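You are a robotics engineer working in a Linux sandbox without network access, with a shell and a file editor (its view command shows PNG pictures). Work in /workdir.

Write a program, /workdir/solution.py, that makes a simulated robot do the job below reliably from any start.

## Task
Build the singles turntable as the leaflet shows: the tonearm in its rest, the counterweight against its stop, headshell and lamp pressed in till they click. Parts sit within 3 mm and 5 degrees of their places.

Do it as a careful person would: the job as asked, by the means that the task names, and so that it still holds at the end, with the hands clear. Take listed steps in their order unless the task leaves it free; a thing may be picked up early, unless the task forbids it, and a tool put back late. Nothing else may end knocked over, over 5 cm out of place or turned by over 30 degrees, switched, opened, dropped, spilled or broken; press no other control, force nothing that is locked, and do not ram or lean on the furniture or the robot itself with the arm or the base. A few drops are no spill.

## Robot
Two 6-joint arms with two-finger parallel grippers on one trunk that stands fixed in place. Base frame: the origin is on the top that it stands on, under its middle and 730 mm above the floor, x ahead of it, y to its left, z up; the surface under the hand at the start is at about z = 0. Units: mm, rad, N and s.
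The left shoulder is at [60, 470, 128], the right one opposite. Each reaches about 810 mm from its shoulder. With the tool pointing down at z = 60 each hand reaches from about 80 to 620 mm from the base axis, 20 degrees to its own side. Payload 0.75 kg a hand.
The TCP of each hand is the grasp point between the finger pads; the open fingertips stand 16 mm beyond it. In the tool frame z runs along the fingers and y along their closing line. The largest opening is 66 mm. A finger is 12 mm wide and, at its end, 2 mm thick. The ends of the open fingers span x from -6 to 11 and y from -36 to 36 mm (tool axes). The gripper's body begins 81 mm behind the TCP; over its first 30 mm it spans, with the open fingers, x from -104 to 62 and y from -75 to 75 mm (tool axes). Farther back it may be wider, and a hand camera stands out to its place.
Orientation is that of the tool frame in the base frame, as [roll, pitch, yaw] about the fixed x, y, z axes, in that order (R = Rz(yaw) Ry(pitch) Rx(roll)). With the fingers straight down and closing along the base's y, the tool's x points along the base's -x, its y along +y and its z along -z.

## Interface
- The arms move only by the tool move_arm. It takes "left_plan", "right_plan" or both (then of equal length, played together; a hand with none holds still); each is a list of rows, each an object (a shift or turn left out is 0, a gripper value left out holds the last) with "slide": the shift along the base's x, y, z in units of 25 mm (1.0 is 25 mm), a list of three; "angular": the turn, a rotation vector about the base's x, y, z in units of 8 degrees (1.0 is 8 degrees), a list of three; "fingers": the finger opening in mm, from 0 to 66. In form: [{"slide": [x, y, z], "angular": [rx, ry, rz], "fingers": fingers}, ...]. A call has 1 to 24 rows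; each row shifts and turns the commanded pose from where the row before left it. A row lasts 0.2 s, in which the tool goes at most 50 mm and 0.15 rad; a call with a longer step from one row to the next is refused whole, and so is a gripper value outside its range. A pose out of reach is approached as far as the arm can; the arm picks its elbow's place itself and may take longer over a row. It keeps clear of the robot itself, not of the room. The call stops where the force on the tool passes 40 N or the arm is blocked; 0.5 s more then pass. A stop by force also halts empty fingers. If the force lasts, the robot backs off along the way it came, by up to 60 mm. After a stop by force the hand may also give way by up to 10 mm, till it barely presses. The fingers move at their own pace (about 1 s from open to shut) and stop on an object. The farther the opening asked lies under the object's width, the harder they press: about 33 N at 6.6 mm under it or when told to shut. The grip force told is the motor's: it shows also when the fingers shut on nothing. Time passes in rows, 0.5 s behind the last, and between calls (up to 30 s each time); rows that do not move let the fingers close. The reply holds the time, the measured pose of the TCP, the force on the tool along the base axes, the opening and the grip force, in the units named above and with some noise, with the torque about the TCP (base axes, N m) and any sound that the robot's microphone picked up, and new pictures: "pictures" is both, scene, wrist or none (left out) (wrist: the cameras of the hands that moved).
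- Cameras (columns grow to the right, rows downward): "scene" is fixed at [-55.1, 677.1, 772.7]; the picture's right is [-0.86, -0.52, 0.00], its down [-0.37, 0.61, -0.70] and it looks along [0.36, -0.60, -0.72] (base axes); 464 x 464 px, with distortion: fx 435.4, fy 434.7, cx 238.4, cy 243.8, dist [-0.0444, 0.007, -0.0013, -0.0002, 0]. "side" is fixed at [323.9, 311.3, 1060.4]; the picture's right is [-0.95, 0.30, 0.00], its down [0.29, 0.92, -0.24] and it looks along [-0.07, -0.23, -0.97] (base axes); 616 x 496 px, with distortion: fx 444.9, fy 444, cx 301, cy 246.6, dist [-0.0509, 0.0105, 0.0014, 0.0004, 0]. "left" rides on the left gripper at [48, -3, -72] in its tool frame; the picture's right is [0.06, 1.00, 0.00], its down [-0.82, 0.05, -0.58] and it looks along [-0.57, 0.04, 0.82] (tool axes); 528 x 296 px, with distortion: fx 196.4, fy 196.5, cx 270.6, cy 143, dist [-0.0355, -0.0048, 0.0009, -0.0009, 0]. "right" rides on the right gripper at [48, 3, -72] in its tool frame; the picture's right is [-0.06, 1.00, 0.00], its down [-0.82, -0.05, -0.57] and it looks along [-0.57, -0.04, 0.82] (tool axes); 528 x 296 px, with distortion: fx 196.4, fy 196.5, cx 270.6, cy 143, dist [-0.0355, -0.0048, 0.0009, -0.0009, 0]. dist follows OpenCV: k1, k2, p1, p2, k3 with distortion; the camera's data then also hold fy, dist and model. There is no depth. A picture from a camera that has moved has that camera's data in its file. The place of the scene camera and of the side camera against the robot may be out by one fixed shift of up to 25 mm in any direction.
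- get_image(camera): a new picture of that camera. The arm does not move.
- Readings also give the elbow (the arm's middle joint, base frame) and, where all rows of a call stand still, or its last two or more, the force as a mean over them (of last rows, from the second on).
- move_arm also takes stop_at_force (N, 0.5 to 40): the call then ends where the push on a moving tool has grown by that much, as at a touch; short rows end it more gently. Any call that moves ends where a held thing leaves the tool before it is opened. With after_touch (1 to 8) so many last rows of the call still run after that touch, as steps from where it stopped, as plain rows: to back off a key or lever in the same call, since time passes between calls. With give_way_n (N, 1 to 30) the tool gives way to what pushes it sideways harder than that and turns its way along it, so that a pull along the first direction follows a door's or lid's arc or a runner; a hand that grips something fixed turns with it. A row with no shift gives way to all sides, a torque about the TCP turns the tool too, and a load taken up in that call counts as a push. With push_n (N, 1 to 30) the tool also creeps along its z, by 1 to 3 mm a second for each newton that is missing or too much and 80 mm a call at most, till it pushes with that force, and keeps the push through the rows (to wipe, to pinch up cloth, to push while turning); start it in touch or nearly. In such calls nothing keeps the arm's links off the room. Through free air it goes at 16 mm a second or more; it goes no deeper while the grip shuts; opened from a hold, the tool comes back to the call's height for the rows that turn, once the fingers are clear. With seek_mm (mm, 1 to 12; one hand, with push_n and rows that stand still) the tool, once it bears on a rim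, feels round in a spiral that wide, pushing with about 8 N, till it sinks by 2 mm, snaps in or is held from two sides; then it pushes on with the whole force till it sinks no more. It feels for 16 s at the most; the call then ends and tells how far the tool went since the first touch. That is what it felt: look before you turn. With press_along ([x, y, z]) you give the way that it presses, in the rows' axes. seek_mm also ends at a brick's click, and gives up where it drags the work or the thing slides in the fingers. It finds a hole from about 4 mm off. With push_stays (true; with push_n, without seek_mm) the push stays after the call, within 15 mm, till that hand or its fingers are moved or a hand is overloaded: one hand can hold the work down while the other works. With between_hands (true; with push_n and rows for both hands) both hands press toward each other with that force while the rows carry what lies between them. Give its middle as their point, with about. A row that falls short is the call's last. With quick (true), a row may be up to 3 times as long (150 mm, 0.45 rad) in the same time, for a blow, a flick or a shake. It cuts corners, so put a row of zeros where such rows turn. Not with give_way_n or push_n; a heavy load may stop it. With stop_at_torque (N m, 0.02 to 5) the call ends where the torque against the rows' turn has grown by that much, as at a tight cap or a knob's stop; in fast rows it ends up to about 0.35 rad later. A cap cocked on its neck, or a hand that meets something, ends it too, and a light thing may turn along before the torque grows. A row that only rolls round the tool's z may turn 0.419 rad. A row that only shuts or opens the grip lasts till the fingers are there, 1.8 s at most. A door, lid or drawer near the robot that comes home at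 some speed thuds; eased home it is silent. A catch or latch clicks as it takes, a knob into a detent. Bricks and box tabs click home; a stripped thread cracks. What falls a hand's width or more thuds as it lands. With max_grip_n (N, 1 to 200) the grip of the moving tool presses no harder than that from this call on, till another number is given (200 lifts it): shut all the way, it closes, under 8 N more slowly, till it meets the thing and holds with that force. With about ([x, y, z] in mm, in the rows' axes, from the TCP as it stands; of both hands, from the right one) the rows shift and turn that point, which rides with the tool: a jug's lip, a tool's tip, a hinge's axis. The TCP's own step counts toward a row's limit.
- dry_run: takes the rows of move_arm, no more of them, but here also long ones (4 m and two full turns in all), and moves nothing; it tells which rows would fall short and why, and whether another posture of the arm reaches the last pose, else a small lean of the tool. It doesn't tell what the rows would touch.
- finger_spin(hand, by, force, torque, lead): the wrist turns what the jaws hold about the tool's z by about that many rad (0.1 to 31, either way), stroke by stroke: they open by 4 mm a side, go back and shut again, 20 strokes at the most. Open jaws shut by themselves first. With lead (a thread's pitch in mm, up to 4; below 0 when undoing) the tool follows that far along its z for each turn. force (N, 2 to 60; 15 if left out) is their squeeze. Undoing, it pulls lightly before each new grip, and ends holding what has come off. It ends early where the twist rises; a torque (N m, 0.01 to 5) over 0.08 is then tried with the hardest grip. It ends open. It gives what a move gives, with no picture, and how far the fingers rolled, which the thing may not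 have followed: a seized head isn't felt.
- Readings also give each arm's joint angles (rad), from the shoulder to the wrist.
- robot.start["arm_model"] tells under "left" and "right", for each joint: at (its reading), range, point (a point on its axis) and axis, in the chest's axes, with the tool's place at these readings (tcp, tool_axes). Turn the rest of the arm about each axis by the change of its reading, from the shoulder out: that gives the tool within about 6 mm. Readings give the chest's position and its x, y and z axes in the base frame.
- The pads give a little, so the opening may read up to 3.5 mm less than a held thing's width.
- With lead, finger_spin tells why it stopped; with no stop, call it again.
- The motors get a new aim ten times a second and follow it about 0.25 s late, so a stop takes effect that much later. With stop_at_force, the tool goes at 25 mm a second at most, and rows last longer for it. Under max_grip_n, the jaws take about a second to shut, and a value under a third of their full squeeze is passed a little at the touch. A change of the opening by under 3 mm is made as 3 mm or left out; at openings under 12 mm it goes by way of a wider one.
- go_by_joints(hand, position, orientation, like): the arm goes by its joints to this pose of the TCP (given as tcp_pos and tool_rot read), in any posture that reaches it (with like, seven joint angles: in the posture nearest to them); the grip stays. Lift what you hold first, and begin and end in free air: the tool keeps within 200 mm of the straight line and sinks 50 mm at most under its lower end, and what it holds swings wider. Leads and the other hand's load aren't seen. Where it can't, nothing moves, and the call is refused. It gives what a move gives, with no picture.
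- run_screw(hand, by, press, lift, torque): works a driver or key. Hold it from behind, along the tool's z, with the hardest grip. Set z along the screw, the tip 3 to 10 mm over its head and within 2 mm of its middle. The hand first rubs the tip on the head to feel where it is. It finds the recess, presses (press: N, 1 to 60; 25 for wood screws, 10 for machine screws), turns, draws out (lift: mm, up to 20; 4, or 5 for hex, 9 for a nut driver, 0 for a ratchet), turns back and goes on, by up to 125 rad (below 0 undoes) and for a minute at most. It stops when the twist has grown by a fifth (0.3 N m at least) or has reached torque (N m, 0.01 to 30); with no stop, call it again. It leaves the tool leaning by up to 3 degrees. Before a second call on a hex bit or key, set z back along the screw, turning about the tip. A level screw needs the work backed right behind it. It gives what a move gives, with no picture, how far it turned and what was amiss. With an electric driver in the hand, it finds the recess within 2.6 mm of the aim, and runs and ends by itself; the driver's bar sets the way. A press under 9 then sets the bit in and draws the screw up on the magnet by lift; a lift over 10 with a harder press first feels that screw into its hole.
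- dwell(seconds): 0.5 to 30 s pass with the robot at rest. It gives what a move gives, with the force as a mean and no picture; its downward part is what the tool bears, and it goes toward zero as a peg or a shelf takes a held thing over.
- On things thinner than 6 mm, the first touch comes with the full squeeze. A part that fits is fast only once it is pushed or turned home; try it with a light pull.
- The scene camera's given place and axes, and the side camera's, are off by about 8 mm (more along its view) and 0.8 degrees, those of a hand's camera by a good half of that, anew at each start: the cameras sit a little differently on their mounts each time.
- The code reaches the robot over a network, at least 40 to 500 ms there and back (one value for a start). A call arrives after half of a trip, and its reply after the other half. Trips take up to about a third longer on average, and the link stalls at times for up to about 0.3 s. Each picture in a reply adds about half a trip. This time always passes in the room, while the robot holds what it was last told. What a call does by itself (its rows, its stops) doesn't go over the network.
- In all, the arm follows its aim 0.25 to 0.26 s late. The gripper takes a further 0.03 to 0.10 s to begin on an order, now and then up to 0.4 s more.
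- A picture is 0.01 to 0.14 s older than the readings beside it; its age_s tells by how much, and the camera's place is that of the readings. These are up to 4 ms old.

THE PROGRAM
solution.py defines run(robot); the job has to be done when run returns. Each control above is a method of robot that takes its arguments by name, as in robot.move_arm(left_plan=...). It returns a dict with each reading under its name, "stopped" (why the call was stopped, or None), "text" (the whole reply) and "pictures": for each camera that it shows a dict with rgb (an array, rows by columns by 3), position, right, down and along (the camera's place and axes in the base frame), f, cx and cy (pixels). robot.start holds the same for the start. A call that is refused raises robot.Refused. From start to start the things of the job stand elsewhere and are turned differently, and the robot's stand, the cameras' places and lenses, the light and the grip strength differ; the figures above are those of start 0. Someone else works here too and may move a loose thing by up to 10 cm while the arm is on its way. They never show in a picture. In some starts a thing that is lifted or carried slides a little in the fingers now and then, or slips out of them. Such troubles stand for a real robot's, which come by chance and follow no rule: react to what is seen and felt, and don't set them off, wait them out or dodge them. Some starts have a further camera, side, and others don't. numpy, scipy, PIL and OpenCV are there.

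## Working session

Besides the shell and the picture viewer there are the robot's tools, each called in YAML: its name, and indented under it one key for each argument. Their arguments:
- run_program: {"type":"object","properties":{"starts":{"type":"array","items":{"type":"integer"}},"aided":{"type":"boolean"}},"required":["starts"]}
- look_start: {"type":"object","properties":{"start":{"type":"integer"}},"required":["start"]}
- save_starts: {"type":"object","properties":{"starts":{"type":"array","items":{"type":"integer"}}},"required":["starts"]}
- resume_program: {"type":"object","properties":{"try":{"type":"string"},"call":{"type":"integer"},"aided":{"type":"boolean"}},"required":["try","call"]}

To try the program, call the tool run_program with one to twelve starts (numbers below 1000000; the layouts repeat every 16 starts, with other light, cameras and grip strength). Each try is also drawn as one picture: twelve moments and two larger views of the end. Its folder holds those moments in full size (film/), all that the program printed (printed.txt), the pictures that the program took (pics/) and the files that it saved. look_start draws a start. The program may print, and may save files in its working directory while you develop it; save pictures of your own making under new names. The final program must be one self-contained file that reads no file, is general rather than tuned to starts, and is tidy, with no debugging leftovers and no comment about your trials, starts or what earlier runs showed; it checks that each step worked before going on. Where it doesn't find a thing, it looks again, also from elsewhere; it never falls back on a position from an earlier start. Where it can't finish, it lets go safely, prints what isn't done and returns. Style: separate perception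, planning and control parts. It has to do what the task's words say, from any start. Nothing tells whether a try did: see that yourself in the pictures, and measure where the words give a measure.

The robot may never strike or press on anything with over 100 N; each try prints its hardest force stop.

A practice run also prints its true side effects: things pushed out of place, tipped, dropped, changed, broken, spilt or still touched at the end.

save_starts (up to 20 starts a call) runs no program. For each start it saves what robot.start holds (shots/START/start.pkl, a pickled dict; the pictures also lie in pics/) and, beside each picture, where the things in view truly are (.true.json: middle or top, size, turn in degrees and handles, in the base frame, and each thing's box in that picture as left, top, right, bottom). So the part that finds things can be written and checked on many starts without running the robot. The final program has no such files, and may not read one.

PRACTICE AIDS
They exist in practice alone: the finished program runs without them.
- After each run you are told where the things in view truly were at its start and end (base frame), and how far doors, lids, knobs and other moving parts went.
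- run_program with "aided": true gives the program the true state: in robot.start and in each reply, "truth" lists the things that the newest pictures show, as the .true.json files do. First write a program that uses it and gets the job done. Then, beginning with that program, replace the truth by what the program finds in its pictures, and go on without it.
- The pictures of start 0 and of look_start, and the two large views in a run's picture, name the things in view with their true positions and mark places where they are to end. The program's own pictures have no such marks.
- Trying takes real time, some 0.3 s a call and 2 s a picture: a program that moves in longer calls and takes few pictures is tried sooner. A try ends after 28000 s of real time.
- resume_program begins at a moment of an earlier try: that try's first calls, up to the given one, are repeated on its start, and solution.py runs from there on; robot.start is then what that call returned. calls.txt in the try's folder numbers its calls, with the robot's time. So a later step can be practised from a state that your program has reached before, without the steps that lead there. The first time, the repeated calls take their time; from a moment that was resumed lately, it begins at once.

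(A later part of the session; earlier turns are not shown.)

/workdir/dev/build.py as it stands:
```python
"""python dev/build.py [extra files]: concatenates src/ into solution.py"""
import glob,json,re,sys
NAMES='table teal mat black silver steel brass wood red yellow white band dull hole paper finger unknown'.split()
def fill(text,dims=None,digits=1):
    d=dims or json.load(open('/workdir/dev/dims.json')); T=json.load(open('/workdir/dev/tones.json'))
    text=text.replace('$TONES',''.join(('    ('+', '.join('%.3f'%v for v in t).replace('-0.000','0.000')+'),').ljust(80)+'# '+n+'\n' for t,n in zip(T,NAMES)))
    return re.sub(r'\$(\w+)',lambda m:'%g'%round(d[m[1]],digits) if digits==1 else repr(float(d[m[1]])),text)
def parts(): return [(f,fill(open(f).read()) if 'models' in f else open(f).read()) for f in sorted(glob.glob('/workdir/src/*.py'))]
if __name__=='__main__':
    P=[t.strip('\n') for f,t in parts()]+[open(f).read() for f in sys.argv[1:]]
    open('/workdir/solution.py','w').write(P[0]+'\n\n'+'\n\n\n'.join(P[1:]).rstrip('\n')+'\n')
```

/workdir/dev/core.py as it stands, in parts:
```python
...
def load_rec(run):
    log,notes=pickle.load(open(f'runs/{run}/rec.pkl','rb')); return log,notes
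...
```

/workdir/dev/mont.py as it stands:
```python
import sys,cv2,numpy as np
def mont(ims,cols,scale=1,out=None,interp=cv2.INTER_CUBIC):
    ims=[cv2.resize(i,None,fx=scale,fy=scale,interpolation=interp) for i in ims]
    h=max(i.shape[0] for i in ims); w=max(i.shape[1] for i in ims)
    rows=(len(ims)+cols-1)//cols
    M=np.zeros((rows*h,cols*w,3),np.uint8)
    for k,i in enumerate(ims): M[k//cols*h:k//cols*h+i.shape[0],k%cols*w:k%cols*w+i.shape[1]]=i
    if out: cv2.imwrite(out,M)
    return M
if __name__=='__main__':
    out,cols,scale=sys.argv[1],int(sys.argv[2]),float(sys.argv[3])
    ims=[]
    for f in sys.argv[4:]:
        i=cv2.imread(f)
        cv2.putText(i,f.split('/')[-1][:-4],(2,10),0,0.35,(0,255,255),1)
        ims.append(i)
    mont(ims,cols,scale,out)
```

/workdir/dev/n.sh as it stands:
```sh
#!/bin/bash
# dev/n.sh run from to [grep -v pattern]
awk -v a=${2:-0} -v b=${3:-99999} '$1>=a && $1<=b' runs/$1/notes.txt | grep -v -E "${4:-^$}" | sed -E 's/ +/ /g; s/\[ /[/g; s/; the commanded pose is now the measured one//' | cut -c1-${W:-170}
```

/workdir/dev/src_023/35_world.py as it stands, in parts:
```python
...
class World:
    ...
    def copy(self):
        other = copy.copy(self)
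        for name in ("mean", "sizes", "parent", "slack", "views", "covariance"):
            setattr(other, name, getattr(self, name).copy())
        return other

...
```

```bash
cd /workdir && cat src/40_find.py; cat dev/trace.py dev/hooks.py dev/m.sh
```

```text
RANDOM = np.random.default_rng(1)
WORK_AREA = np.array([[-40, -640], [760, 640]])
SEARCH_SPOTS = [np.array([x, y, 10]) for x in (70, 200, 330, 460) for y in range(-585, 586, 130)]
SIGHT = 420
UPRIGHT = ("plinth", "board", "leaflet")


def in_work_area(points):
    return np.all((points[:, :2] > WORK_AREA[0]) & (points[:, :2] < WORK_AREA[1]), 1)


class Evidence:
    """What a view shows beyond the things that are known: the log odds of each of a shape's materials at each pixel."""

    def __init__(self, world, view, shape, without=(), in_mid_air=False):
        self.shape, self.picture, self.camera = shape, view.picture, world.camera(view)
        things = list(world.scene(view, without).values())
        measure_cast(self.picture, things, self.camera)
        self.rays = np.zeros(self.picture.smooth.shape, np.float32)
        self.distance, material = self.rays[..., 0].copy(), np.zeros(self.rays.shape[:2], np.uint8)
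        for rows in np.array_split(np.arange(len(material)), 6):
            rays = self.picture.rays(np.dstack(np.meshgrid(np.arange(material.shape[1]), rows))) @ self.camera.R.T
            hits = cast(things, self.camera.t, rays.reshape(-1, 3))
            within = in_work_area(self.camera.t + rays.reshape(-1, 3) * hits.distance[:, None])
            self.rays[rows], self.distance[rows] = rays, hits.distance.reshape(len(rows), -1)
            material[rows] = np.where(within, hits.material, UNKNOWN).reshape(len(rows), -1)
        self.depth = cv2.erode(self.distance, np.ones((3, 3)))
        tones, near = self.picture.tones(self.picture.smooth), np.ones((5, 5), np.uint8)
        murky = (cv2.dilate(material, near) != cv2.erode(material, near)) | (material >= PAPER)

        def chance(kind):
            return np.exp(likeness(tones, kind) + TONE_PEAK[kind])

        otherwise = np.exp(self._expected(tones, material)) + 0.04 * sum(map(chance, range(UNKNOWN + 1)))
        most = np.where(murky & (not in_mid_air), 0, np.inf)
        self.odds = {kind: np.minimum(np.log(chance(kind) / otherwise + 0.1), most).astype(np.float32)
                     for kind in {solid.material for solid in shape.solids} - set(NONDESCRIPT)}

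    @staticmethod
    def _expected(tones, material):
        """The log likelihood of each pixel if it shows what is known; large surfaces are held to their own shade."""
        broad = np.vstack([likeness(*rows) for rows in zip(np.array_split(tones, 6), np.array_split(material, 6))])
        expected = broad + TONE_PEAK[material]
        for surface in (TABLE, WOOD, TEAL, MAT):
            own = material == surface
            weights = own * np.exp(broad / 3)
            for _ in range(2):
                sums = cv2.boxFilter(np.dstack([tones * weights[..., None], weights]), -1, (31, 31))
                shade = (sums[..., :3] + 0.02 * TONE_MEAN[surface]) / (sums[..., 3:] + 0.02)
                miss = (tones - shade) @ TONE_WHITENING[surface].T
                miss[..., 0] *= np.where(miss[..., 0] < 0, 0.7, 2.0)
                local = -4 * np.log1p((miss ** 2).sum(-1) / 5)
                weights = own * np.exp((broad + local) / 3)
            expected[own] = local[own] + TONE_PEAK[surface]
        return expected

    def rate(self, Rs, ts, blur):
        """About the summed log odds of the pixels that the shape would cover, for many poses at once."""
        shape, score = self.shape, np.zeros(len(ts))
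        centres = self.camera.inv(ts + Rs @ shape.centre)
        margin = -shape.reach * self.picture.focal[0] / np.maximum(centres[:, 2:], 30)
        shown = np.flatnonzero((centres[:, 2] > 30) & (np.linalg.norm(centres, axis=1) < SIGHT + shape.reach)
                               & self.picture.holds(self.picture.project(centres), margin))
        odds = {kind: cv2.GaussianBlur(cv2.dilate(each, np.ones((3, 3))) if blur > 1.2 else each, (0, 0), blur)
                for kind, each in self.odds.items() if len(shown)}
        for first in range(0, len(shown), 400):
            some = shown[first:first + 400]
            score[some] = self._cover(odds, self.camera.R.T @ Rs[some], self.camera.inv(ts[some]))
        return score

    def _cover(self, odds, Rs, ts):
        """The odds summed over the spots that face the camera, for poses in its frame."""
        spots, seen = self.shape.spots
        points = spots[:, :3].astype(np.float32) @ Rs.astype(np.float32).transpose(0, 2, 1) + ts.astype(np.float32)[:, None]
        eyes = -np.einsum("nij,ni->nj", Rs, ts)
        facing = (eyes @ spots[:, 3:6].T - (spots[:, :3] * spots[:, 3:6]).sum(1)).clip(0)
        area = spots[0, 7] * facing * self.picture.focal[0] ** 2 / np.maximum(points[..., 2], 30) ** 3
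        area *= seen[((eyes - self.shape.centre) @ Shape.SIDES.T).argmax(1)] & (points[..., 2] > 30)
        pixels = self.picture.project(points).astype(np.float32)
        area *= cv2.remap(self.depth, pixels, None, cv2.INTER_NEAREST) > np.linalg.norm(points, axis=-1) - 8
        score = 0
        for kind in np.unique(spots[:, 6]).astype(int):
            own = spots[:, 6] == kind
            score += (cv2.remap(odds[kind], np.ascontiguousarray(pixels[:, own]), None, cv2.INTER_LINEAR) * area[:, own]).sum(1)
        return score

    def judge(self, pose, camera):
        """The summed log odds of the pixels that the shape covers, seen from camera, and how many they are."""
        pose = self.camera @ camera.inv @ pose
        offset = pose(self.shape.centre) - self.camera.t
        near = self.rays @ offset > np.sqrt(max(offset @ offset - self.shape.reach ** 2, 0))
        hits = cast([(self.shape.solids, pose)], self.camera.t, self.rays[near].astype(float))
        shown = (hits.owner == 0) & (hits.distance < self.depth[near] + 4)
        odds = np.hstack([each[near][shown & (hits.material == kind)] for kind, each in self.odds.items()])
        return np.array([odds.sum(), len(odds)], float)

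    def propose(self, Rs):
        """For each rotation a place that lays a spot of the shape on a likely pixel, about as if it rested there."""
        spots = self.shape.spots[0]
        picked = spots[RANDOM.integers(len(spots), size=len(Rs))]
        ts = np.full((len(Rs), 3), np.nan)
        lowest = (Rs[:, 2].astype(np.float32) @ spots[:, :3].T.astype(np.float32)).min(1)
        for kind in np.unique(picked[:, 6]).astype(int):
            own = np.flatnonzero(picked[:, 6] == kind)
            chance = cv2.GaussianBlur(self.odds[kind], (0, 0), 1.2).clip(0).ravel().astype(float) ** 2
            if chance.sum() > 1:
                pixels = RANDOM.choice(len(chance), len(own), p=chance / chance.sum())
                rays = self.rays.reshape(-1, 3)[pixels]
                behind = self.camera.t[2] + rays[:, 2] * self.distance.ravel()[pixels]
                offsets = np.einsum("nij,nj->ni", Rs[own], picked[own, :3])
                floor = np.where(RANDOM.random(len(own)) < 0.6, behind, RANDOM.choice([0, 16, DECK], len(own)))
                way = (floor + offsets[:, 2] - lowest[own] - self.camera.t[2]) / np.minimum(rays[:, 2], -0.1)
                ts[own] = self.camera.t + rays * way[:, None] - offsets
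        return ts


def random_rotations(count, upright):
    """Any heading; unless upright, half of them lie on one of the thing's six sides and half are anyhow."""
    yaws = Rotation.from_rotvec(RANDOM.uniform(0, 2 * np.pi, (count, 1)) * Z).as_matrix()
    if upright:
        return yaws
    sides = np.array([swing(side, Z) for side in (Z, Z, -Z, X, -X, Y, -Y)])
    anyhow = Rotation.from_quat(RANDOM.normal(size=(count, 4))).as_matrix()
    return np.where(RANDOM.random((count, 1, 1)) < 0.5, yaws @ sides[RANDOM.integers(7, size=count)], anyhow)


def distinct(shape, Rs, ts, scores, count, apart):
    """The indices of the best poses that differ from each other by so many mm at the thing's ends."""
    probes = shape.centre + shape.reach * (np.array([Z, -Z]) if shape.is_round else np.array([X, -X, Y]))
    marks = (probes @ Rs.transpose(0, 2, 1) + ts[:, None]).reshape(len(ts), -1) / np.sqrt(len(probes))
    left, chosen = np.argsort(-scores), []
    while len(left) and len(chosen) < count:
        chosen.append(left[0])
        left = left[np.linalg.norm(marks[left] - marks[left[0]], axis=1) > apart]
    return np.array(chosen)


def climb(shape, evidence, Rs, ts, upright=False, count=4):
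    """From many guesses, the few poses at which the shape explains the evidence best, the best first."""
    def rate(Rs, ts, blur):
        return sum(each.rate(Rs, ts, blur) for each in evidence)

    freedom = np.array([1, 1, 0, 0, 0, 1] if upright else [1] * 6)
    size = np.sqrt(shape.reach / 30)
    scores = rate(Rs, ts, 2.0)
    for keep, children, stride, blur in ((80, 16, 5, 2), (50, 24, 3.5, 1.5), (30, 30, 2.5, 1), (20, 40, 1.6, 1),
                                         (12, 50, 1.1, 0.7), (10, 50, 0.7, 0.7)):
        best = distinct(shape, Rs, ts, scores, keep, 6 * size)
        Rs, ts = np.repeat(Rs[best], children, 0), np.repeat(ts[best], children, 0)
        steps = RANDOM.normal(size=(len(ts), 6)) * freedom * stride * size * RANDOM.uniform(0.3, 1.2, (len(ts), 1))
        steps[::children] = 0
        centres = ts + Rs @ shape.centre + steps[:, :3]
        Rs = Rotation.from_rotvec(1.6 * steps[:, 3:] / shape.reach).as_matrix() @ Rs
        ts = centres - Rs @ shape.centre
        scores = rate(Rs, ts, blur)
        best = np.arange(0, len(ts), children) + scores.reshape(-1, children).argmax(1)
        Rs, ts, scores = Rs[best], ts[best], scores[best]
    return [Pose(Rs[i], ts[i]) for i in distinct(shape, Rs, ts, scores, count, 10 * size)]


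def guesses(shape, evidence, upright=False, near=None, within=np.inf, count=4):
    """Likely poses of a thing that rests somewhere in view."""
    Rs = random_rotations(len(evidence) * (12000 // len(evidence)), upright)
    ts = np.vstack([each.propose(share) for each, share in zip(evidence, np.split(Rs, len(evidence)))])
    if upright:
        ts[:, 2] *= 0
    centres = (ts + Rs @ shape.centre)[:, :2]
    good = in_work_area(centres)
    if near is not None:
        good &= np.linalg.norm(centres - near[:2], axis=1) < within
    good = RANDOM.permutation(np.flatnonzero(good))[:4000]
    return climb(shape, evidence, Rs[good], ts[good], upright, count) if len(good) else []


@dataclass
class Sighting:
    """A pose of a thing, with the estimate that holds it and how well the views bear it out."""
    world: World
    support: Support
    odds: float
    pixels: float
    merit: float

    @property
    def promising(self):
        return self.sound or self.merit > 2 and self.odds > 0

    @property
    def sound(self):
        """Whether both the colours and the edges speak for it, or many of the edges do."""
        share, count = self.support.share, self.support.count
        return share > 0.4 and self.odds > 0.1 * self.pixels > 0 or share > 0.56 and count > 60


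def seat_in(world, name):
    """The pose that a part has on its mate, as a list; that is empty while the mate is not known to stand."""
    mate, seat = SEATS.get(name, (None, None))
    return [world.pose(mate) @ seat] if mate in world.standing() else []


def weigh(world, name, pose, views, evidence, rounds):
    """Try a pose of a thing that stands free: fit it to the views in a copy of the world, and rate the result."""
    world, shape = world.copy(), SHAPES[name]
    if name in UPRIGHT:
        world.put(name, pose, SLIDING, share=2.5)
    else:
        world.put(name, pose, TUMBLING)
    support = world.fit(views, [name], rounds)[name]
    pose = world.mean[name]
    odds, pixels = sum(each.judge(pose, world.camera(view)) for each, view in zip(evidence, views))
    gap = min([height_over_table(shape, pose)]
              + [gap_between((shape, pose), other) for other in world.standing(world.family(name)).values()])
    if any(np.linalg.norm(seat(shape.centre) - pose(shape.centre)) < 25 for seat in seat_in(world, name)):
        gap = max(gap, 0)
    merit = max(odds, -0.2 * pixels) / 50 + support.count * (support.share - 0.4) - min(max(abs(gap) - 1, 0) ** 2, 40)
    return Sighting(world, support, odds, pixels, merit)


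def flipped(name, pose):
    middle = Pose(t=BULK[name] * Z)
    return pose @ middle @ Pose(turn(X, 180)) @ middle.inv


def sight(world, name, views, near=None, within=np.inf, rounds=NEAR, known=()):
    """The likely poses of a thing that stands free somewhere in the views, the likeliest first."""
    shape = STOCKED_BOARD if name == "board" and name not in world.parent else SHAPES[name]
    evidence = [Evidence(world, view, shape, world.family(name)) for view in views]
    poses = guesses(shape, evidence, name in UPRIGHT, near, within)
    if name == "platter":
        poses = poses[:2] + guesses(shape, evidence, True, near, within, count=2)
    poses += [*known, world.pose(name)] if name in world.parent else known
    poses += [seat for seat in seat_in(world, name) if near is not None and np.linalg.norm(seat(shape.centre) - near) < 60]
    found = [weigh(world, name, pose, views, evidence, rounds) for pose in poses]
    for _ in range(2 if found and name in BULK else 0):
        best = max(found, key=lambda each: each.merit).world.pose(name)
        level = Pose(swing(best.R[:, 2], np.sign(best.R[2, 2]) * Z))
        middle = Pose(t=best(BULK[name] * Z))
        for pose in (flipped(name, best), middle @ level @ middle.inv @ best):
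            found.append(weigh(world, name, pose, views, evidence, rounds))
    return sorted(found, key=lambda each: -each.merit)


def is_in_doubt(name, found):
    """Whether the likeliest sighting of a round part has a close rival that lies the other way round."""
    axis = found[0].world.pose(name).R[:, 2]
    return name in BULK and any(each.merit > found[0].merit - 10 and each.world.pose(name).R[:, 2] @ axis < 0
                                for each in found)


def match(world, view, names):
    """A copy of the world that is fitted to the named things and the fingers in a view, and each one's support."""
    def attempt(rounds):
        trial = world.copy()
        support = trial.fit([view], names + sum(FINGER_NAMES.values(), []), rounds)
        return sum(each.share * each.count for each in support.values()), trial, support

    best = attempt(NEAR)
    if best[0] < 0.6 * sum(each.count for each in best[2].values()):
        wide = attempt(FAR[1:])
        best = wide if wide[0] > 1.05 * best[0] else best
    return best[1:]


def shifts(world, view, name):
    """Poses in its parent's frame to which a thing may have shifted: near ones, then the likeliest in the fingers."""
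    pose, shape, hand = world.mean[name], SHAPES[name], world.parent[name]
    yield pose
    for step in world.slack[name].T:
        if np.linalg.norm(step * np.repeat([1, shape.reach], 3)) > 3.5:
            yield from (pose.nudged(1.5 * sign * step) for sign in (-1, 1))
    if name in BULK:
        yield flipped(name, pose)
    if hand in HANDS:
        turns = Rotation.from_rotvec(RANDOM.normal(0, 0.55, (6000, 1)) * Y).as_matrix()
        Rs, ts = turns @ pose.R, PAD + turns @ (pose.t - PAD) + RANDOM.normal(0, 10, (len(turns), 3)) * [1, 0, 1]
        tool = world.view_tool(view, hand)
        scores = Evidence(world, view, shape, [name], True).rate(tool.R @ Rs, tool(ts), 1.0)
        yield from (Pose(Rs[index], ts[index]) for index in distinct(shape, Rs, ts, scores, 8, 6))


def track(world, view, name, support):
    """A pose near a thing's known one that the view bears out clearly better; or None."""
    best, least = None, max(support.share + 0.12, 0.5)
    for pose in shifts(world, view, name):
        trial = world.copy()
        trial.loosen(name)
        trial.mean[name] = pose
        found = trial.fit([view], world.family(name), FAR[1:])[name]
        if found.share > least and found.count > 0.5 * support.count:
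            best, least = trial.mean[name], found.share
        if best and least > 0.68:
            break
    if not best and support.denies and world.parent[name] is None:
        found = sight(world, name, [view], world.centre(name), 140, FAR[1:])
        if found[0].sound and found[0].support.count > 30 and not found[0].support.weak:
            best = found[0].world.mean[name]
    return best


def observe(world, view, without=()):
    """Take in a view, follow things that have shifted, and tell each thing's support. A denied one stays as it was."""
    world.add_view(view)
    names = [name for name in world.parent if name not in without]
    fitted, support = match(world, view, names)
    for name in sorted(names, key=lambda name: -support[name].count):
        pose = support[name].weak and track(fitted, view, name, support[name])
        if pose:
            world.mean[name] = pose
            if world.parent[name] in HANDS:
                world.slack[name] = slipping(pose)
            world.loosen(name)
            fitted, support = match(world, view, names)
    if any(support[name].denies for name in names):
        fitted = match(world, view, [name for name in names if not support[name].denies])[0]
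    world.adopt(fitted)
    return support
# dev harness: records calls, traces job steps, replays an earlier record before going live
import pickle as _pickle, traceback as _tb, time as _time, json as _json, os as _os
np.set_printoptions(precision=1,suppress=True,linewidth=220)
_TRUE={'spoked platter':'platter','spindle hub':'hub','tonearm':'tonearm','centre adapter':'adapter','counterweight':'weight','headshell':'headshell','stylus lamp':'lamp','turntable plinth':'plinth','parts board':'board','turntable leaflet':'leaflet'}
class Done(BaseException): pass
class Rec:
    def __init__(s,robot,old=None):
        s.robot=robot; s.old=old or []; s.start=old[0][2] if old else robot.start; s.Refused=robot.Refused if robot else ValueError
        s.log=[('start',{},s.start)]; s.notes=[]; s.depth=0; s.t0=_time.time(); s.truth={}; s.snaps=[]
    def __getattr__(s,n):
        def g(**k):
            if len(s.log)<len(s.old):
                n0,k0,r=s.old[len(s.log)]
                if n0!=n or set(k0)!=set(k): raise Done(f'replay differs at {len(s.log)}: {n0} {set(k0)} / {n} {set(k)}')
            elif s.robot is None: raise Done('end of record')
            else:
                try: r=getattr(s.robot,n)(**k)
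                except s.Refused as e: r=('refused',str(e))
            s.log.append((n,k,r))
            if isinstance(r,tuple): s.note('REFUSED',r[1][:200]); raise s.Refused(r[1])
            for t in r.get('truth') or []: s.truth[_TRUE.get(t['name'],t['name'])]=t
            lines=[l for l in r.get('text','').split('\n') if l and not l.startswith(('time_s','left_','right_','chest','truth','left joints','right joints','stopped in'))]
            if n!='get_image' and (lines or r.get('stopped')): s.note('>>',(r.get('stopped') or '').replace('; the commanded pose is now the measured one','').replace('stopped in ',''),' | '.join(lines)[:400])
            return r
        return g
    def note(s,*a):
        line=f'{len(s.log)-1:4d} '+' '*s.depth+' '.join(str(x) for x in a); s.notes.append(line)
        if s.robot is None and _os.environ.get('V'): print(line,flush=True)
    def save(s):
        for n,k,r in s.log:
            if isinstance(r,dict):
                for p in r.get('pictures',{}).values(): p['rgb']=np.asarray(p['rgb'],np.uint8)
        _pickle.dump((s.log,s.notes),open('rec.pkl','wb')); open('notes.txt','w').write('\n'.join(s.notes)+'\n')
REC=None; JOB=None
def _short(v):
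    if isinstance(v,Stance): return f"<{v.hand} w{v.grip.width:g} d{v.grip.spot[2]:g} lean{degrees_between(v.tool.R[:,2],-Z):.0f} op{v.opening:.0f} c{v.cost:.1f}>"
    if isinstance(v,Misfit): return f'aside {v.aside:.1f} short {v.short:.1f} tilt {v.tilt:.1f}'
    if isinstance(v,Support): return f'{v.share*100:.0f}/{v.count:.0f}'
    if isinstance(v,Handover): return _short(v.giving)+_short(v.taking)+f' c{v.cost:.1f}'
    if isinstance(v,Pose): return str(v.t)
    if isinstance(v,(float,np.floating)): return f'{v:.2f}'
    if isinstance(v,tuple): return ' '.join(map(_short,v))
    if isinstance(v,(str,int,bool,np.bool_)): return str(v)
    if isinstance(v,dict) and v and isinstance(next(iter(v.values())),Support): return ' '.join(f'{k[:4]}{s.share*100:.0f}/{s.count:.0f}'+'!'*int(s.denies) for k,s in v.items() if s.count>8 and 'finger' not in k)
    if isinstance(v,list) and v and isinstance(v[0],Sighting): return ' '.join(f'[m{f.merit:.0f} s{f.support.share:.2f}/{f.support.count:.0f} o{f.odds/max(f.pixels,1):.1f}]' for f in v[:3])
    return ''
def _where(name):
    W=JOB.world
    if name not in W.parent: return '-'
    P=JOB.motion.pose(name); c=P(SHAPES[name].centre)
    out=f'{name} at {c} tilt {degrees_between(P.R[:,2],Z):.1f}'
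    if name in REC.truth: t=REC.truth[name]; out+=f" true-est {np.array(t['centre'])-c} tilt {t['tilt']} yaw {t['yaw']}"
    return out
def _trace(owner,name,enter=False,after=None):
    f=owner[name] if isinstance(owner,dict) else getattr(owner,name,None)
    if f is None: return
    def g(*a,**k):
        label=name+' '+' '.join(x for x in a if isinstance(x,str)); t=_time.time()
        if enter: REC.note(label,f'({_time.time()-REC.t0:.0f}s)'); REC.depth+=1
        try: r=f(*a,**k)
        except Unable as e:
            if not hasattr(e,'noted'): e.noted=1; REC.note('UNABLE',label,':',e)
            raise
        except Exception:
            if name in ('fit','review','put_down','withdraw','survey'): REC.note('CRASH',_tb.format_exc()[-700:].replace('\n',' / '))
            raise
        finally: REC.depth-=enter
        extra=after(a,r) if after else ''
        if not enter or _short(r) or extra: REC.note('='+label,_short(r),extra,f'{_time.time()-t:.0f}s' if _time.time()-t>5 and not enter else '')
        return r
    if isinstance(owner,dict): owner[name]=g
    else: setattr(owner,name,g)
def _held(a,r):
    W=JOB.world; n=[n for n,p in W.parent.items() if p==a[1]]
    return '' if not n else f'| held {W.mean[n[0]].t} ax {W.mean[n[0]].R[:,2]*57.3} gap {JOB.arms.gap(a[1])} | '+_where(n[0])
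import io as _io
class _P(_pickle.Pickler):
    def persistent_id(s,o): return o.__name__ if isinstance(o,type) and globals().get(o.__name__) is o and o.__module__==Pose.__module__ else 'REC' if o is REC else None
class _U(_pickle.Unpickler):
    def persistent_load(s,n): return globals()[n]
def snap(extra=None):
    if REC.robot is None: return
    with open(f'snap{len(REC.log)-1}.pkl','wb') as f: _P(f).dump((vars(JOB),extra))
def _snapping(owner,name):
    f=getattr(owner,name)
    def g(*a,**k): snap((name,a[1:])); return f(*a,**k)
    setattr(owner,name,g)
exec(open('/workdir/dev/hooks.py').read())
_run=run
def run(robot,old=None,cfg=None):
    global REC
    cfg=cfg or (_json.load(open('/workdir/dev/cfg.json')) if robot else {})
    REC=Rec(robot,old); init=Job.__init__
    def grab(s,r):
        global JOB; JOB=s
        if not cfg.get('resume'): return init(s,r)
        state,extra=_U(open(f"/workdir/runs/{cfg['resume']}/snap{cfg['call']}.pkl",'rb')).load(); vars(s).update(state); s.seated=set(s.seated); s.clicked=set(state.get('clicked',state.get('pressed')))
        REC.log+=[('skipped',{},{})]*cfg['call']
        if cfg.get('exec'): exec(open('/workdir/dev/'+cfg['exec']).read(),globals()); experiment(s,*extra[1])
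    Job.__init__=grab
    try: _run(REC)
    except Done as e: print(e)
    except Exception: REC.note(_tb.format_exc()[-900:]); print(_tb.format_exc().strip().split('\n')[-1])
    Job.__init__=init
    if robot: REC.note('END',f'{_time.time()-REC.t0:.0f}s'); REC.save()
def _mis(a,r): return _short(JOB.misfit(a[1])) if a[1] in JOB.world.parent else ''
def _arm(a,r):
    h=a[1]; W=JOB.world; n=W.children(h)
    return f'{a[3]}N '+(_mis((0,n[0]),0) if n else str(JOB.motion.tool(h)(FINGERTIP)))+f' gap {a[0].gap(h)}'
def _push(a,r):
    h=a[1]; W=JOB.world; L=a[0].linkages[h]; d=L.pose(a[2]).step_to(L.pose(a[0].angles(h))); n=W.children(h)
    return f'{np.linalg.norm(a[3]):.0f}N off {d[:3]} {np.degrees(d[3:])} F{a[0].reply[h+"_ft_force"]} '+(_mis((0,n[0]),0) if n else '')
_trace(Scout,'survey',True); _trace(Job,'fit',True); _trace(Scout,'locate',True,lambda a,r:_where(a[1])); _trace(Scout,'look_across',True,lambda a,r:_where(a[1]))
for _n in ('take','hand_over','put_down','poke'): _trace(Job,_n,True,lambda a,r:_where(a[1]))
_trace(Job,'grasp',True,lambda a,r:f'gap {JOB.arms.gap(a[2].hand)}'); _trace(Job,'make_ready')
for _n in ('present','insert','glide','release'): _trace(Job,_n,True,_mis)
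_trace(Job,'withdraw',False,_mis)
_trace(Job,'sits',False,lambda a,r:_mis(a,r)+' '+_where(a[1]))
for _n in ('press','seek'): _trace(Arms,_n,False,_arm)
_trace(Motion,'advance',False,lambda a,r:_mis((0,JOB.world.children(a[1])[0]),0)+f' F{a[0].arms.reply[a[1]+"_ft_force"]}')
_trace(Arms,'push',False,_push)
_trace(Scout,'look',False,_held); _trace(Motion,'home_in'); _trace(globals(),'sight'); _trace(globals(),'choose_grip'); _trace(globals(),'track')
for _n in ('fit','present'): _snapping(Job,_n)
_trace(Job,'review',True,lambda a,r:str(a[1] in JOB.seated))
#!/bin/bash
# dev/m.sh run from to [keep-supports regex] [grep -v]: compact notes
dev/n.sh $1 $2 $3 "=track [a-z]+ *$|${5:-^$}" | cat >/dev/null
awk -v a=${2:-0} -v b=${3:-99999} '$1>=a && $1<=b' runs/$1/notes.txt | grep -v -E "=track [a-z]+ *$|${5:-^$}" | python -c "
import sys,re
keep='${4:-zzz}'
for l in sys.stdin:
    l=re.sub(r'\b(plin|boar|plat|tone|weig|hub|adap|leaf|head|lamp)(\d+)/\d+!? ?',lambda m:m[0] if re.search(keep,m[1]) or '!' in m[0] else '',l)
    l=re.sub(r' +',' ',l).replace('[ ','[').replace('true-est','t-e').replace(' tilt ',' t'); l=re.sub(r' \(\d+s\)| yaw \S+| [a-z]+ at ',' ',l)
    print(l.rstrip()[:${W:-170}])
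"
```

```bash
cd /workdir && for r in runs/023_*; do echo "== $r"; grep -E "UNABLE|CRASH|=seek|REFUSED" $r/notes.txt | cut -c1-170; done
```

```text
== runs/023_start100
 180   =seek right  6N aside 1.0 short -0.7 tilt 1.7 gap 29.6 15s
== runs/023_start101
  54   =seek right  8N aside 6.2 short 17.3 tilt 2.8 gap 48.5 9s
 151   =seek right  8N aside 1.9 short -0.1 tilt 1.1 gap 25.2 10s
 250   =seek right  8N aside 4.9 short -0.1 tilt 3.9 gap 13.4 31s
== runs/023_start103
 176   =seek right  6N aside 1.2 short -0.5 tilt 1.6 gap 29.7 18s
== runs/023_start104
 251   =seek right  8N aside 1.4 short 1.6 tilt 2.0 gap 13.5 24s
== runs/023_start105
 198   =seek right  8N aside 0.6 short -1.5 tilt 2.1 gap 15.9 15s
== runs/023_start106
 236   UNABLE present lamp : the lamp or its seat has shifted
 266   =seek left  8N aside 13.7 short -13.0 tilt 2.2 gap 13.4 25s
 267   UNABLE insert lamp : the lamp has not gone onto its seat
 316   =seek left  8N aside 1.4 short 2.4 tilt 1.8 gap 13.4 14s
== runs/023_start109
 147   =seek right  8N aside 1.2 short -5.5 tilt 1.7 gap 25.2 29s
 240   =seek right  8N aside 15.8 short -11.0 tilt 0.7 gap 13.6 33s
 241   UNABLE insert lamp : the lamp has not gone onto its seat
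== runs/023_start110
 292   =seek left  8N aside 1.2 short -0.3 tilt 1.4 gap 13.6 12s
== runs/023_start111
 175   =seek right  6N aside 2.6 short 0.6 tilt 1.1 gap 29.6 12s
== runs/023_start97
== runs/023_start98
 161   =seek right  8N aside 0.7 short 9.3 tilt 1.3 gap 24.9 12s
 162   UNABLE insert tonearm : the tonearm has not gone onto its seat
 243   =seek right  8N aside 0.8 short -1.9 tilt 2.2 gap 15.9 19s
 278   =seek right  8N aside 1.1 short 1.8 tilt 1.4 gap 13.6 16s
== runs/023_start99
 255   =seek left  8N aside 1.0 short 1.6 tilt 2.2 gap 13.6 17s
```

```bash
cd /workdir && grep -n "fit lamp" runs/023_start106/notes.txt runs/023_start109/notes.txt; a=$(grep "fit lamp" runs/023_start106/notes.txt | head -1 | awk '{print $1}'); W=200 dev/m.sh 023_start106 $a 99999 lamp "=push|=sight" | head -90
```

```text
runs/023_start106/notes.txt:221: 206 fit lamp (973s)
runs/023_start106/notes.txt:252: 237 fit lamp (1190s)
runs/023_start106/notes.txt:287: 268 fit lamp (1342s)
runs/023_start109/notes.txt:216: 212 fit lamp (929s)
runs/023_start109/notes.txt:252: 242 fit lamp (1068s)
 206 =look right lamp67/46
 206 =release headshell aside 0.1 short 0.0 t0.0
 206 =sits headshell True aside 0.1 short 0.0 t0.0 [157. -7.3 98.6] t0.5 t-e [-4. 1.3 -1.6] t90
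 206 fit lamp
 206 locate lamp
 209 =look right
 211 =look right
 211 =locate lamp [218.1 -172.5 23.8] t89.9 t-e [-4.1 3.5 0.2] t90
 211 =sits lamp False aside 271.2 short -44.1 t89.9 [218.1 -172.5 23.8] t89.9 t-e [-4.1 3.5 0.2] t90
 211 take lamp
 211 =choose_grip lamp <left w14 d13 lean40 op23 c7.6> 91s
 211 grasp lamp
 217 =look left lamp78/78
 219 =look left lamp78/109
 223 =home_in left 1.47 10s
 224 =grasp lamp [-15.6 0. 29.2] gap 13.4
 226 =look left lamp78/106 | held [-14.6 0.1 28.3] ax [43.5 -0.2 -37.3] gap 13.4 | [218.3 -171.6 68.1] t89.5 t-e [-5.3 1.6 -1.1] t90
 226 =take lamp [218.3 -171.6 68.1] t89.5 t-e [-5.3 1.6 -1.1] t90
 226 =make_ready lamp <left w14 d13 lean49 op32 c6.5>
 226 present lamp
 229 =track lamp [0.8 -0.2 47.6]
 229 =look left lamp72/80 | held [1. -0.9 48. ] ax [20.4 1.3 -53.5] gap 13.4 | [142.5 56. 93.6] t28.2 t-e [-14.5 11. 0.4] t1  6s
 229 look_across lamp
 232 =track lamp [-12.8 0.3 33.7]
 232 =look right lamp66/71 6s
 234 =look_across lamp [133.6 65.3 92.6] t2.3 t-e [-5.6 3.7 -1.6] t2
 236 =track lamp [4.9 0.2 48.2]
 236 =look left lamp74/77 | held [3.8 -0. 49.1] ax [16.9 0.2 -54.8] gap 13.4 | [143.1 55.1 88.5] t33.1 t-e [-15.1 11.9 -0.5] t0  6s
 236 UNABLE present lamp : the lamp or its seat has shifted
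 237 =withdraw lamp aside 25.6 short 24.0 t33.1
 237 fit lamp
 237 locate plinth
 242 =look right
 245 =track lamp [-15.1 -0.6 35.7]
 245 =look right lamp70/21
 245 =locate plinth [230.3 97.2 53.3] t0.0 t-e [-5.3 2.8 0.7] t0
 245 =make_ready lamp <left w14 d13 lean52 op32 c7.3>
 245 present lamp
 250 =track lamp [-0.5 -1.4 52.3]
 250 =look left lamp73/72 | held [-0.9 -1. 54. ] ax [18.5 1.6 -54.2] gap 13.4 | [142.8 52.1 94.5] t33.4 t-e [-14.8 10.9 -0.5] t3  6s
 250 look_across lamp
 253 =track lamp [-18.1 0.6 35.4]
 253 =look right lamp72/74 6s
 255 =look_across lamp [132.7 60.5 92.9] t2.0 t-e [-5.7 3.5 -1.9] t2
 257 =track lamp [-9.2 0.7 41.7]
 257 =look left lamp70/76 | held [-9.2 0.7 41.8] ax [31.7 -1. -47.8] gap 13.4 | [135.7 59.8 93.8] t17.2 t-e [-7.7 5.2 -3.8] t1
 259 =look left lamp74/77 | held [-9.2 0.6 42.1] ax [31.4 -0.9 -47.9] gap 13.4 | [134.8 63.2 89.9] t0.7 t-e [-8.8 5.8 -2.9] t16
 262 =home_in left 0.74 10s
 262 =present lamp aside 0.7 short 13.1 t0.2
 262 insert lamp
 264 =press left 4N aside 2.4 short 10.8 t0.6 gap 13.4 8s
 265 >> row 1 (left hand): it sank and bears again, or is held from two sides the left tool went since the first touch: [-13.0, 1.0, -24.0]
 266 =seek left 8N aside 13.7 short -13.0 t2.2 gap 13.4 25s
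 267 =track lamp [-23.3 0.1 22.5]
 267 =look left hub21/19! lamp74/128 | held [-23.2 0.1 22.2] ax [54.8 -0.1 -16.8] gap 13.4 | [115.9 64.3 62.3] t38.2 t-e [-4.9 1.7 -3.3] t38
 267 UNABLE insert lamp : the lamp has not gone onto its seat
 268 =withdraw lamp aside 29.5 short 24.4 t38.2 6s
 268 fit lamp
 268 locate plinth
 273 =look right
 276 =look right lamp74/21
 276 =locate plinth [230.3 97.2 53.3] t0.0 t-e [-5.3 2.8 0.7] t0
 276 put_down lamp
 282 =press left 4N aside 270.7 short -61.5 t90.0 gap 13.4 5s
 284 =put_down lamp [397.5 -0.8 6.7] t90.0 t-e [-4.5 2.8 0.3] t90
 284 locate lamp
 287 =track board [253.4 -247.6 -0.2]
 287 =look left
 290 =look left
 290 =locate lamp [397.9 -1.8 7.3] t89.7 t-e [-4.9 3.8 -0.3] t90
 290 take lamp
 290 =choose_grip lamp <left w14 d13 lean30 op32 c3.9> 16s
 290 grasp lamp
 293 =look left lamp62/84
 295 =look left lamp60/108
 296 =home_in left 1.10
 297 =grasp lamp [-21.2 0. 24. ] gap 13.4
 299 =look left lamp71/133 | held [-19.8 0.2 22.6] ax [49.5 -0.3 -28.9] gap 13.4 | [398.1 0.6 54.4] t89.5 t-e [-7.1 1.4 -1.4] t90
 299 =take lamp [398.1 0.6 54.4] t89.5 t-e [-7.1 1.4 -1.4] t90
 299 =make_ready lamp <left w14 d13 lean60 op32 c10.9> 94s
 299 present lamp
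 302 =track lamp [-6.1 0.1 34.6]
 302 =track board [255.8 -247.8 -0. ]
 302 =look left lamp67/93 | held [-6.5 0.1 35. ] ax [31.9 -0.3 -47.6] gap 13.4 | [137. 57.7 101.3] t26.1 t-e [-9. 6.3 -6.3] t1
 302 look_across lamp
 305 =track lamp [-19.2 0.4 25. ]
 305 =look right lamp69/72
 307 =look_across lamp [132.7 61.2 94.2] t2.6 t-e [-4.7 3.8 -3.2] t2
 309 =look left lamp57/133 | held [-20.8 0.1 23.6] ax [50. 0.1 -27.9] gap 13.4 | [131.4 63.9 91.9] t0.7 t-e [-4.4 1.1 -1.9] t1
 311 =look left lamp57/131 | held [-20.5 0.1 23.1] ax [50. -0. -28.1] gap 13.4 | [133.1 63.6 92.1] t0.3 t-e [-4.1 1.4 -2.1] t1
```

```bash
cd /workdir && cat dev/core.py; a=$(grep "fit lamp" runs/023_start109/notes.txt | head -1 | awk '{print $1}'); W=200 dev/m.sh 023_start109 $a 99999 lamp "=push|=sight" | head -70
```

```text
import pickle,glob,sys,os,json,time
sys.path.insert(0,'/workdir/dev')
import build
from mont import mont
for _f,_t in build.parts(): exec(compile(_t,_f,'exec'))
np.set_printoptions(precision=2,suppress=True,linewidth=200)
def toolpose(r,h): return Pose(Rotation.from_euler('xyz',r[h+'_tool_rot']).as_matrix(),r[h+'_tcp_pos'])
TRUE={'spoked platter':'platter','spindle hub':'hub','tonearm':'tonearm','centre adapter':'adapter','counterweight':'weight','headshell':'headshell','stylus lamp':'lamp','turntable plinth':'plinth','parts board':'board','turntable leaflet':'leaflet'}
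def truth(start):
    out={}
    for f in glob.glob(f'/workdir/shots/{start%16}/pics/*.true.json'):
        for t in json.load(open(f))['things']: out[TRUE[t['name']]]=t
    return out
def draw(pic,things,cam,scale=2,crop=None,label=''):
    e=Edges(pic,things,cam,range(len(things)),3,2.5)
    im=cv2.resize(pic.smooth[:,:,::-1].astype(np.uint8),None,fx=scale,fy=scale,interpolation=cv2.INTER_CUBIC)
    for i,u in enumerate(e.pixel):
        cv2.circle(im,tuple(np.round((u+.5)*scale-.5).astype(int)),1 if scale>1.9 else 0,(255,0,255) if e.sides[i,0]!=e.sides[i,1] else (255,120,0),-1)
    if crop is not None:
        x,y,w,h=crop; x=int(np.clip(x-w/2,0,pic.size[0]-w)*scale); y=int(np.clip(y-h/2,0,pic.size[1]-h)*scale); im=im[y:y+int(h*scale),x:x+int(w*scale)].copy()
    cv2.putText(im,label,(2,12),0,0.45,(0,255,255))
    return im
def load_views(run,start):
    st=pickle.load(open(f'shots/{start%16}/start.pkl','rb')); L=pickle.load(open(f'runs/{run}/log.pkl','rb'))
    K={h:Linkage(st['arm_model'][h],Pose(np.array(st['chest axes']).T,st['chest position'])) for h in HANDS}
    V=[]; M={h:[] for h in HANDS}
    for tag,r in L:
        for h in HANDS:
            if h in r['pictures']:
                pic=Picture(r['pictures'][h]); M[h].append(toolpose(r,h).inv@pic.told)
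                v=View(h,pic,{g:Posture(K[g].solve(toolpose(r,g),K[g].angles(r[g+'_joint angles'])),r[g+'_finger_gap']) for g in HANDS}); v.tag=tag; V.append(v)
    return World(K,{h:(M[h][0] if M[h] else Pose()) for h in HANDS}),V
def show(W,views,out='pics/m.png',cols=3,scale=1,name=None,size=(130,110)):
    ims=[]
    for v in views:
        C=W.camera(v); crop=None if name is None else (*v.picture.project(C.inv(W.pose(name,v)(SHAPES[name].centre))),*size)
        ims.append(draw(v.picture,list(W.scene(v).values()),C,scale,crop,getattr(v,'tag','')[:22]))
    return mont(ims,cols,1,out) if out else ims
def load_rec(run):
    log,notes=pickle.load(open(f'runs/{run}/rec.pkl','rb')); return log,notes
def rec_views(run):
    log,_=load_rec(run); st=log[0][2]
    class R:
        start=st; Refused=ValueError
        def go_by_joints(**k): raise ValueError
    A=Arms(R); M={h:A.told[h].inv@Picture(st['pictures'][h]).told for h in HANDS}; V=[]
    for i,(n,k,r) in enumerate(log[1:],1):
        if isinstance(r,tuple): continue
        if 'left_tcp_pos' in r: A._read(r)
        for h in HANDS:
            if h in r.get('pictures',{}): v=View(h,Picture(r['pictures'][h]),A.postures); v.tag=str(i); v.call=i; V.append(v)
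    return World(A.linkages,M),V
def load_snap(run,call):
    class U(pickle.Unpickler):
        def persistent_load(s,n): return globals().get(n)
    return U(open(f'runs/{run}/snap{call}.pkl','rb')).load()
class End(BaseException): pass
def replay(run,call,until=10**9):
    """A Job at a snapshot, with a robot that gives the recorded replies (skipping to the next call of the kind asked)."""
    S,extra=load_snap(run,call); log,_=load_rec(run)
    class R:
        Refused=ValueError; i=call
        def __getattr__(s,n):
            def g(**k):
                if n=='get_image':
                    j=next(j for j in range(R.i+1,len(log)) if log[j][0]==n)
                    for m in range(R.i+1,j):
                        if isinstance(log[m][2],dict): J.arms._read(log[m][2])
                    R.i=j
                elif log[R.i+1][0]!='get_image': R.i+=1
                else: return J.arms.reply
                if R.i>until: raise End
                return log[R.i][2]
            return g
    J=Job.__new__(Job); vars(J).update(S); J.arms.robot=R(); J.R=R; J.log=log
    return J,extra
def views_at(J,calls):
    """Recorded views at some calls."""
    V=[]
    for c in calls:
        J.arms._read(next(J.log[m][2] for m in range(c-1,0,-1) if J.log[m][0]!='get_image' and isinstance(J.log[m][2],dict)))
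        (h,p),=J.log[c][2]['pictures'].items(); v=View(h,Picture(p),J.arms.postures); v.tag=str(c); V.append(v)
    return V
 212 =look right lamp79/35
 212 =release headshell aside 0.1 short -0.1 t0.0
 212 =sits headshell True aside 0.1 short -0.1 t0.0 [253.8 -202.5 99.7] t0.6 t-e [0.2 -3.5 -2.7] t90
 212 fit lamp
 212 locate lamp
 215 =look right
 218 =look right
 218 =locate lamp [310.2 -392.1 23.7] t90.4 t-e [-1.2 -2.9 0.3] t90
 218 =sits lamp False aside 293.1 short -44.4 t90.5 [310.2 -392.1 23.7] t90.4 t-e [-1.2 -2.9 0.3] t90
 218 take lamp
 218 =choose_grip lamp <right w14 d13 lean40 op32 c5.1> 6s
 218 grasp lamp
 222 =look right lamp77/85
 224 =look right lamp81/97
 225 =home_in right 0.83
 226 =grasp lamp [21.7 0. 30.6] gap 13.6
 228 =look right lamp79/106 | held [21.9 0.6 30.5] ax [-44.4 -1.2 -36.2] gap 13.6 | [310.8 -392.8 68.1] t90.7 t-e [-0.8 -3.2 -1.1] t90
 228 =take lamp [310.8 -392.8 68.1] t90.7 t-e [-0.8 -3.2 -1.1] t90
 228 =make_ready lamp <right w14 d13 lean51 op32 c5.9>
 228 present lamp
 231 =track lamp 5s
 231 =look right lamp50/104 | held [23. 0. 31.3] ax [-47.1 -0.5 -32.6] gap 13.6 | [229.4 -133.6 97.8] t4.6 t-e [-1.4 -2.4 0.2] t1  7s
 231 look_across lamp
 231 =look_across lamp [229.4 -133.6 97.8] t4.6 t-e [-1.4 -2.4 0.2] t1
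 233 =track lamp 5s
 233 =look right lamp45/97 | held [21.7 -0.7 33.5] ax [-46.8 0.7 -33. ] gap 13.6 | [229.9 -133.2 91. ] t1.2 t-e [-2.9 -0.8 1. ] t5  6s
 235 =track lamp 6s
 235 =look right lamp45/95 | held [21.7 -0.9 33.5] ax [-47.4 1. -32.2] gap 13.6 | [230.6 -130.9 89.9] t1.2 t-e [-2.6 -0.1 1.1] t5  7s
 236 =home_in right 0.63
 236 =present lamp aside 0.5 short 12.3 t0.4
 236 insert lamp
 238 =press right 4N aside 0.9 short 9.0 t0.3 gap 13.6 8s
 239 >> row 1 (right hand): it sank and bears again, or is held from two sides the right tool went since the first touch: [-15.0, 0.7, -19.9]
 240 =seek right 8N aside 15.8 short -11.0 t0.7 gap 13.6 33s
 241 =track lamp 6s
 241 =look right lamp58/90 | held [17. -1. 26.] ax [-51.6 1.1 -25. ] gap 13.6 | [213.2 -130. 68.8] t8.3 t-e [-2.2 -0. -0.8] t21  8s
 241 UNABLE insert lamp : the lamp has not gone onto its seat
 242 =withdraw lamp aside 17.1 short 22.1 t7.9
 242 fit lamp
 242 locate plinth
 247 =look left
 250 =look left
 250 =locate plinth [326.4 -96.9 53.3] t0.0 t-e [-1.4 -3.1 0.7] t0
 250 =make_ready lamp <right w14 d13 lean64 op32 c13.7>
 250 present lamp
 255 =look right lamp65/95 | held [17.2 -1.3 24.8] ax [-52.4 1.5 -23.1] gap 13.6 | [228.6 -131.9 101.1] t2.2 t-e [-4.6 -3.1 -2.1] t13
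 255 look_across lamp
 258 =look left lamp69/53
 260 =look_across lamp [224.6 -133.5 96.3] t12.3 t-e [-0.6 -3.5 -0.3] t13
 262 =look right lamp54/109 | held [20.6 -0.8 18.2] ax [-55.7 0.8 -13.3] gap 13.6 | [229.6 -130.1 91.7] t0.9 t-e [-1.6 -2.9 -1.7] t1
 265 =home_in right 0.50 11s
 265 =present lamp aside 0.5 short 13.1 t0.3
 265 insert lamp
 267 =press right 4N aside 0.7 short 1.4 t0.5 gap 13.6 9s
 268 =look right lamp59/95 | held [20.6 -0.5 18.3] ax [-55.7 0.5 -13.5] gap 13.6 | [229.7 -132.1 73.4] t0.8 t-e [-0.7 -2.9 -1.4] t1
 271 >> heard: snap
 272 =insert lamp aside 1.3 short 0.3 t0.2
 272 release lamp
 275 =look right lamp78/74
 275 =release lamp aside 0.1 short 0.0 t0.0
 275 =sits lamp True aside 0.1 short 0.0 t0.0 [228.7 -132. 71.7] t0.0 t-e [-0.7 -3. -0.7] t0
 275 =sits lamp True aside 0.1 short 0.0 t0.0 [228.7 -132. 71.7] t0.0 t-e [-0.7 -3. -0.7] t0
 275 review lamp
 279 =look right lamp79/31
 279 =sits lamp True aside 0.1 short -0.3 t0.1 [228.8 -132.1 71.4] t0.2 t-e [-0.8 -2.9 -0.4] t0
 279 =review lamp True
 279 review headshell
 281 =look right lamp73/48
 281 =sits headshell True aside 0.1 short 0.2 t0.2 [253.8 -202.7 97.5] t0.3 t-e [0.2 -3.3 -0.5] t90
 281 =review headshell True
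```

```bash
cd /workdir && export OMP_NUM_THREADS=1 OPENBLAS_NUM_THREADS=1 && cat > dev/l1.py <<'E'
from core import *
ims=[]
for run,calls in (('023_start106',(226,229,236,259,302,309)),('023_start109',(228,231,233,235,255,262))):
    log,_=load_rec(run)
    for c in calls:
        (h,p),=log[c][2]['pictures'].items()
        im=np.asarray(p['rgb'])[:,:,::-1]
        im=cv2.resize(im[60:260,195:345],None,fx=2.2,fy=2.2,interpolation=cv2.INTER_CUBIC).copy()
        cv2.putText(im,f'{run[-3:]} {c}',(2,12),0,0.45,(0,255,255)); ims.append(im)
mont(ims,6,1,'pics/l1.png')
E
python dev/l1.py
```

```text
(no output)
```

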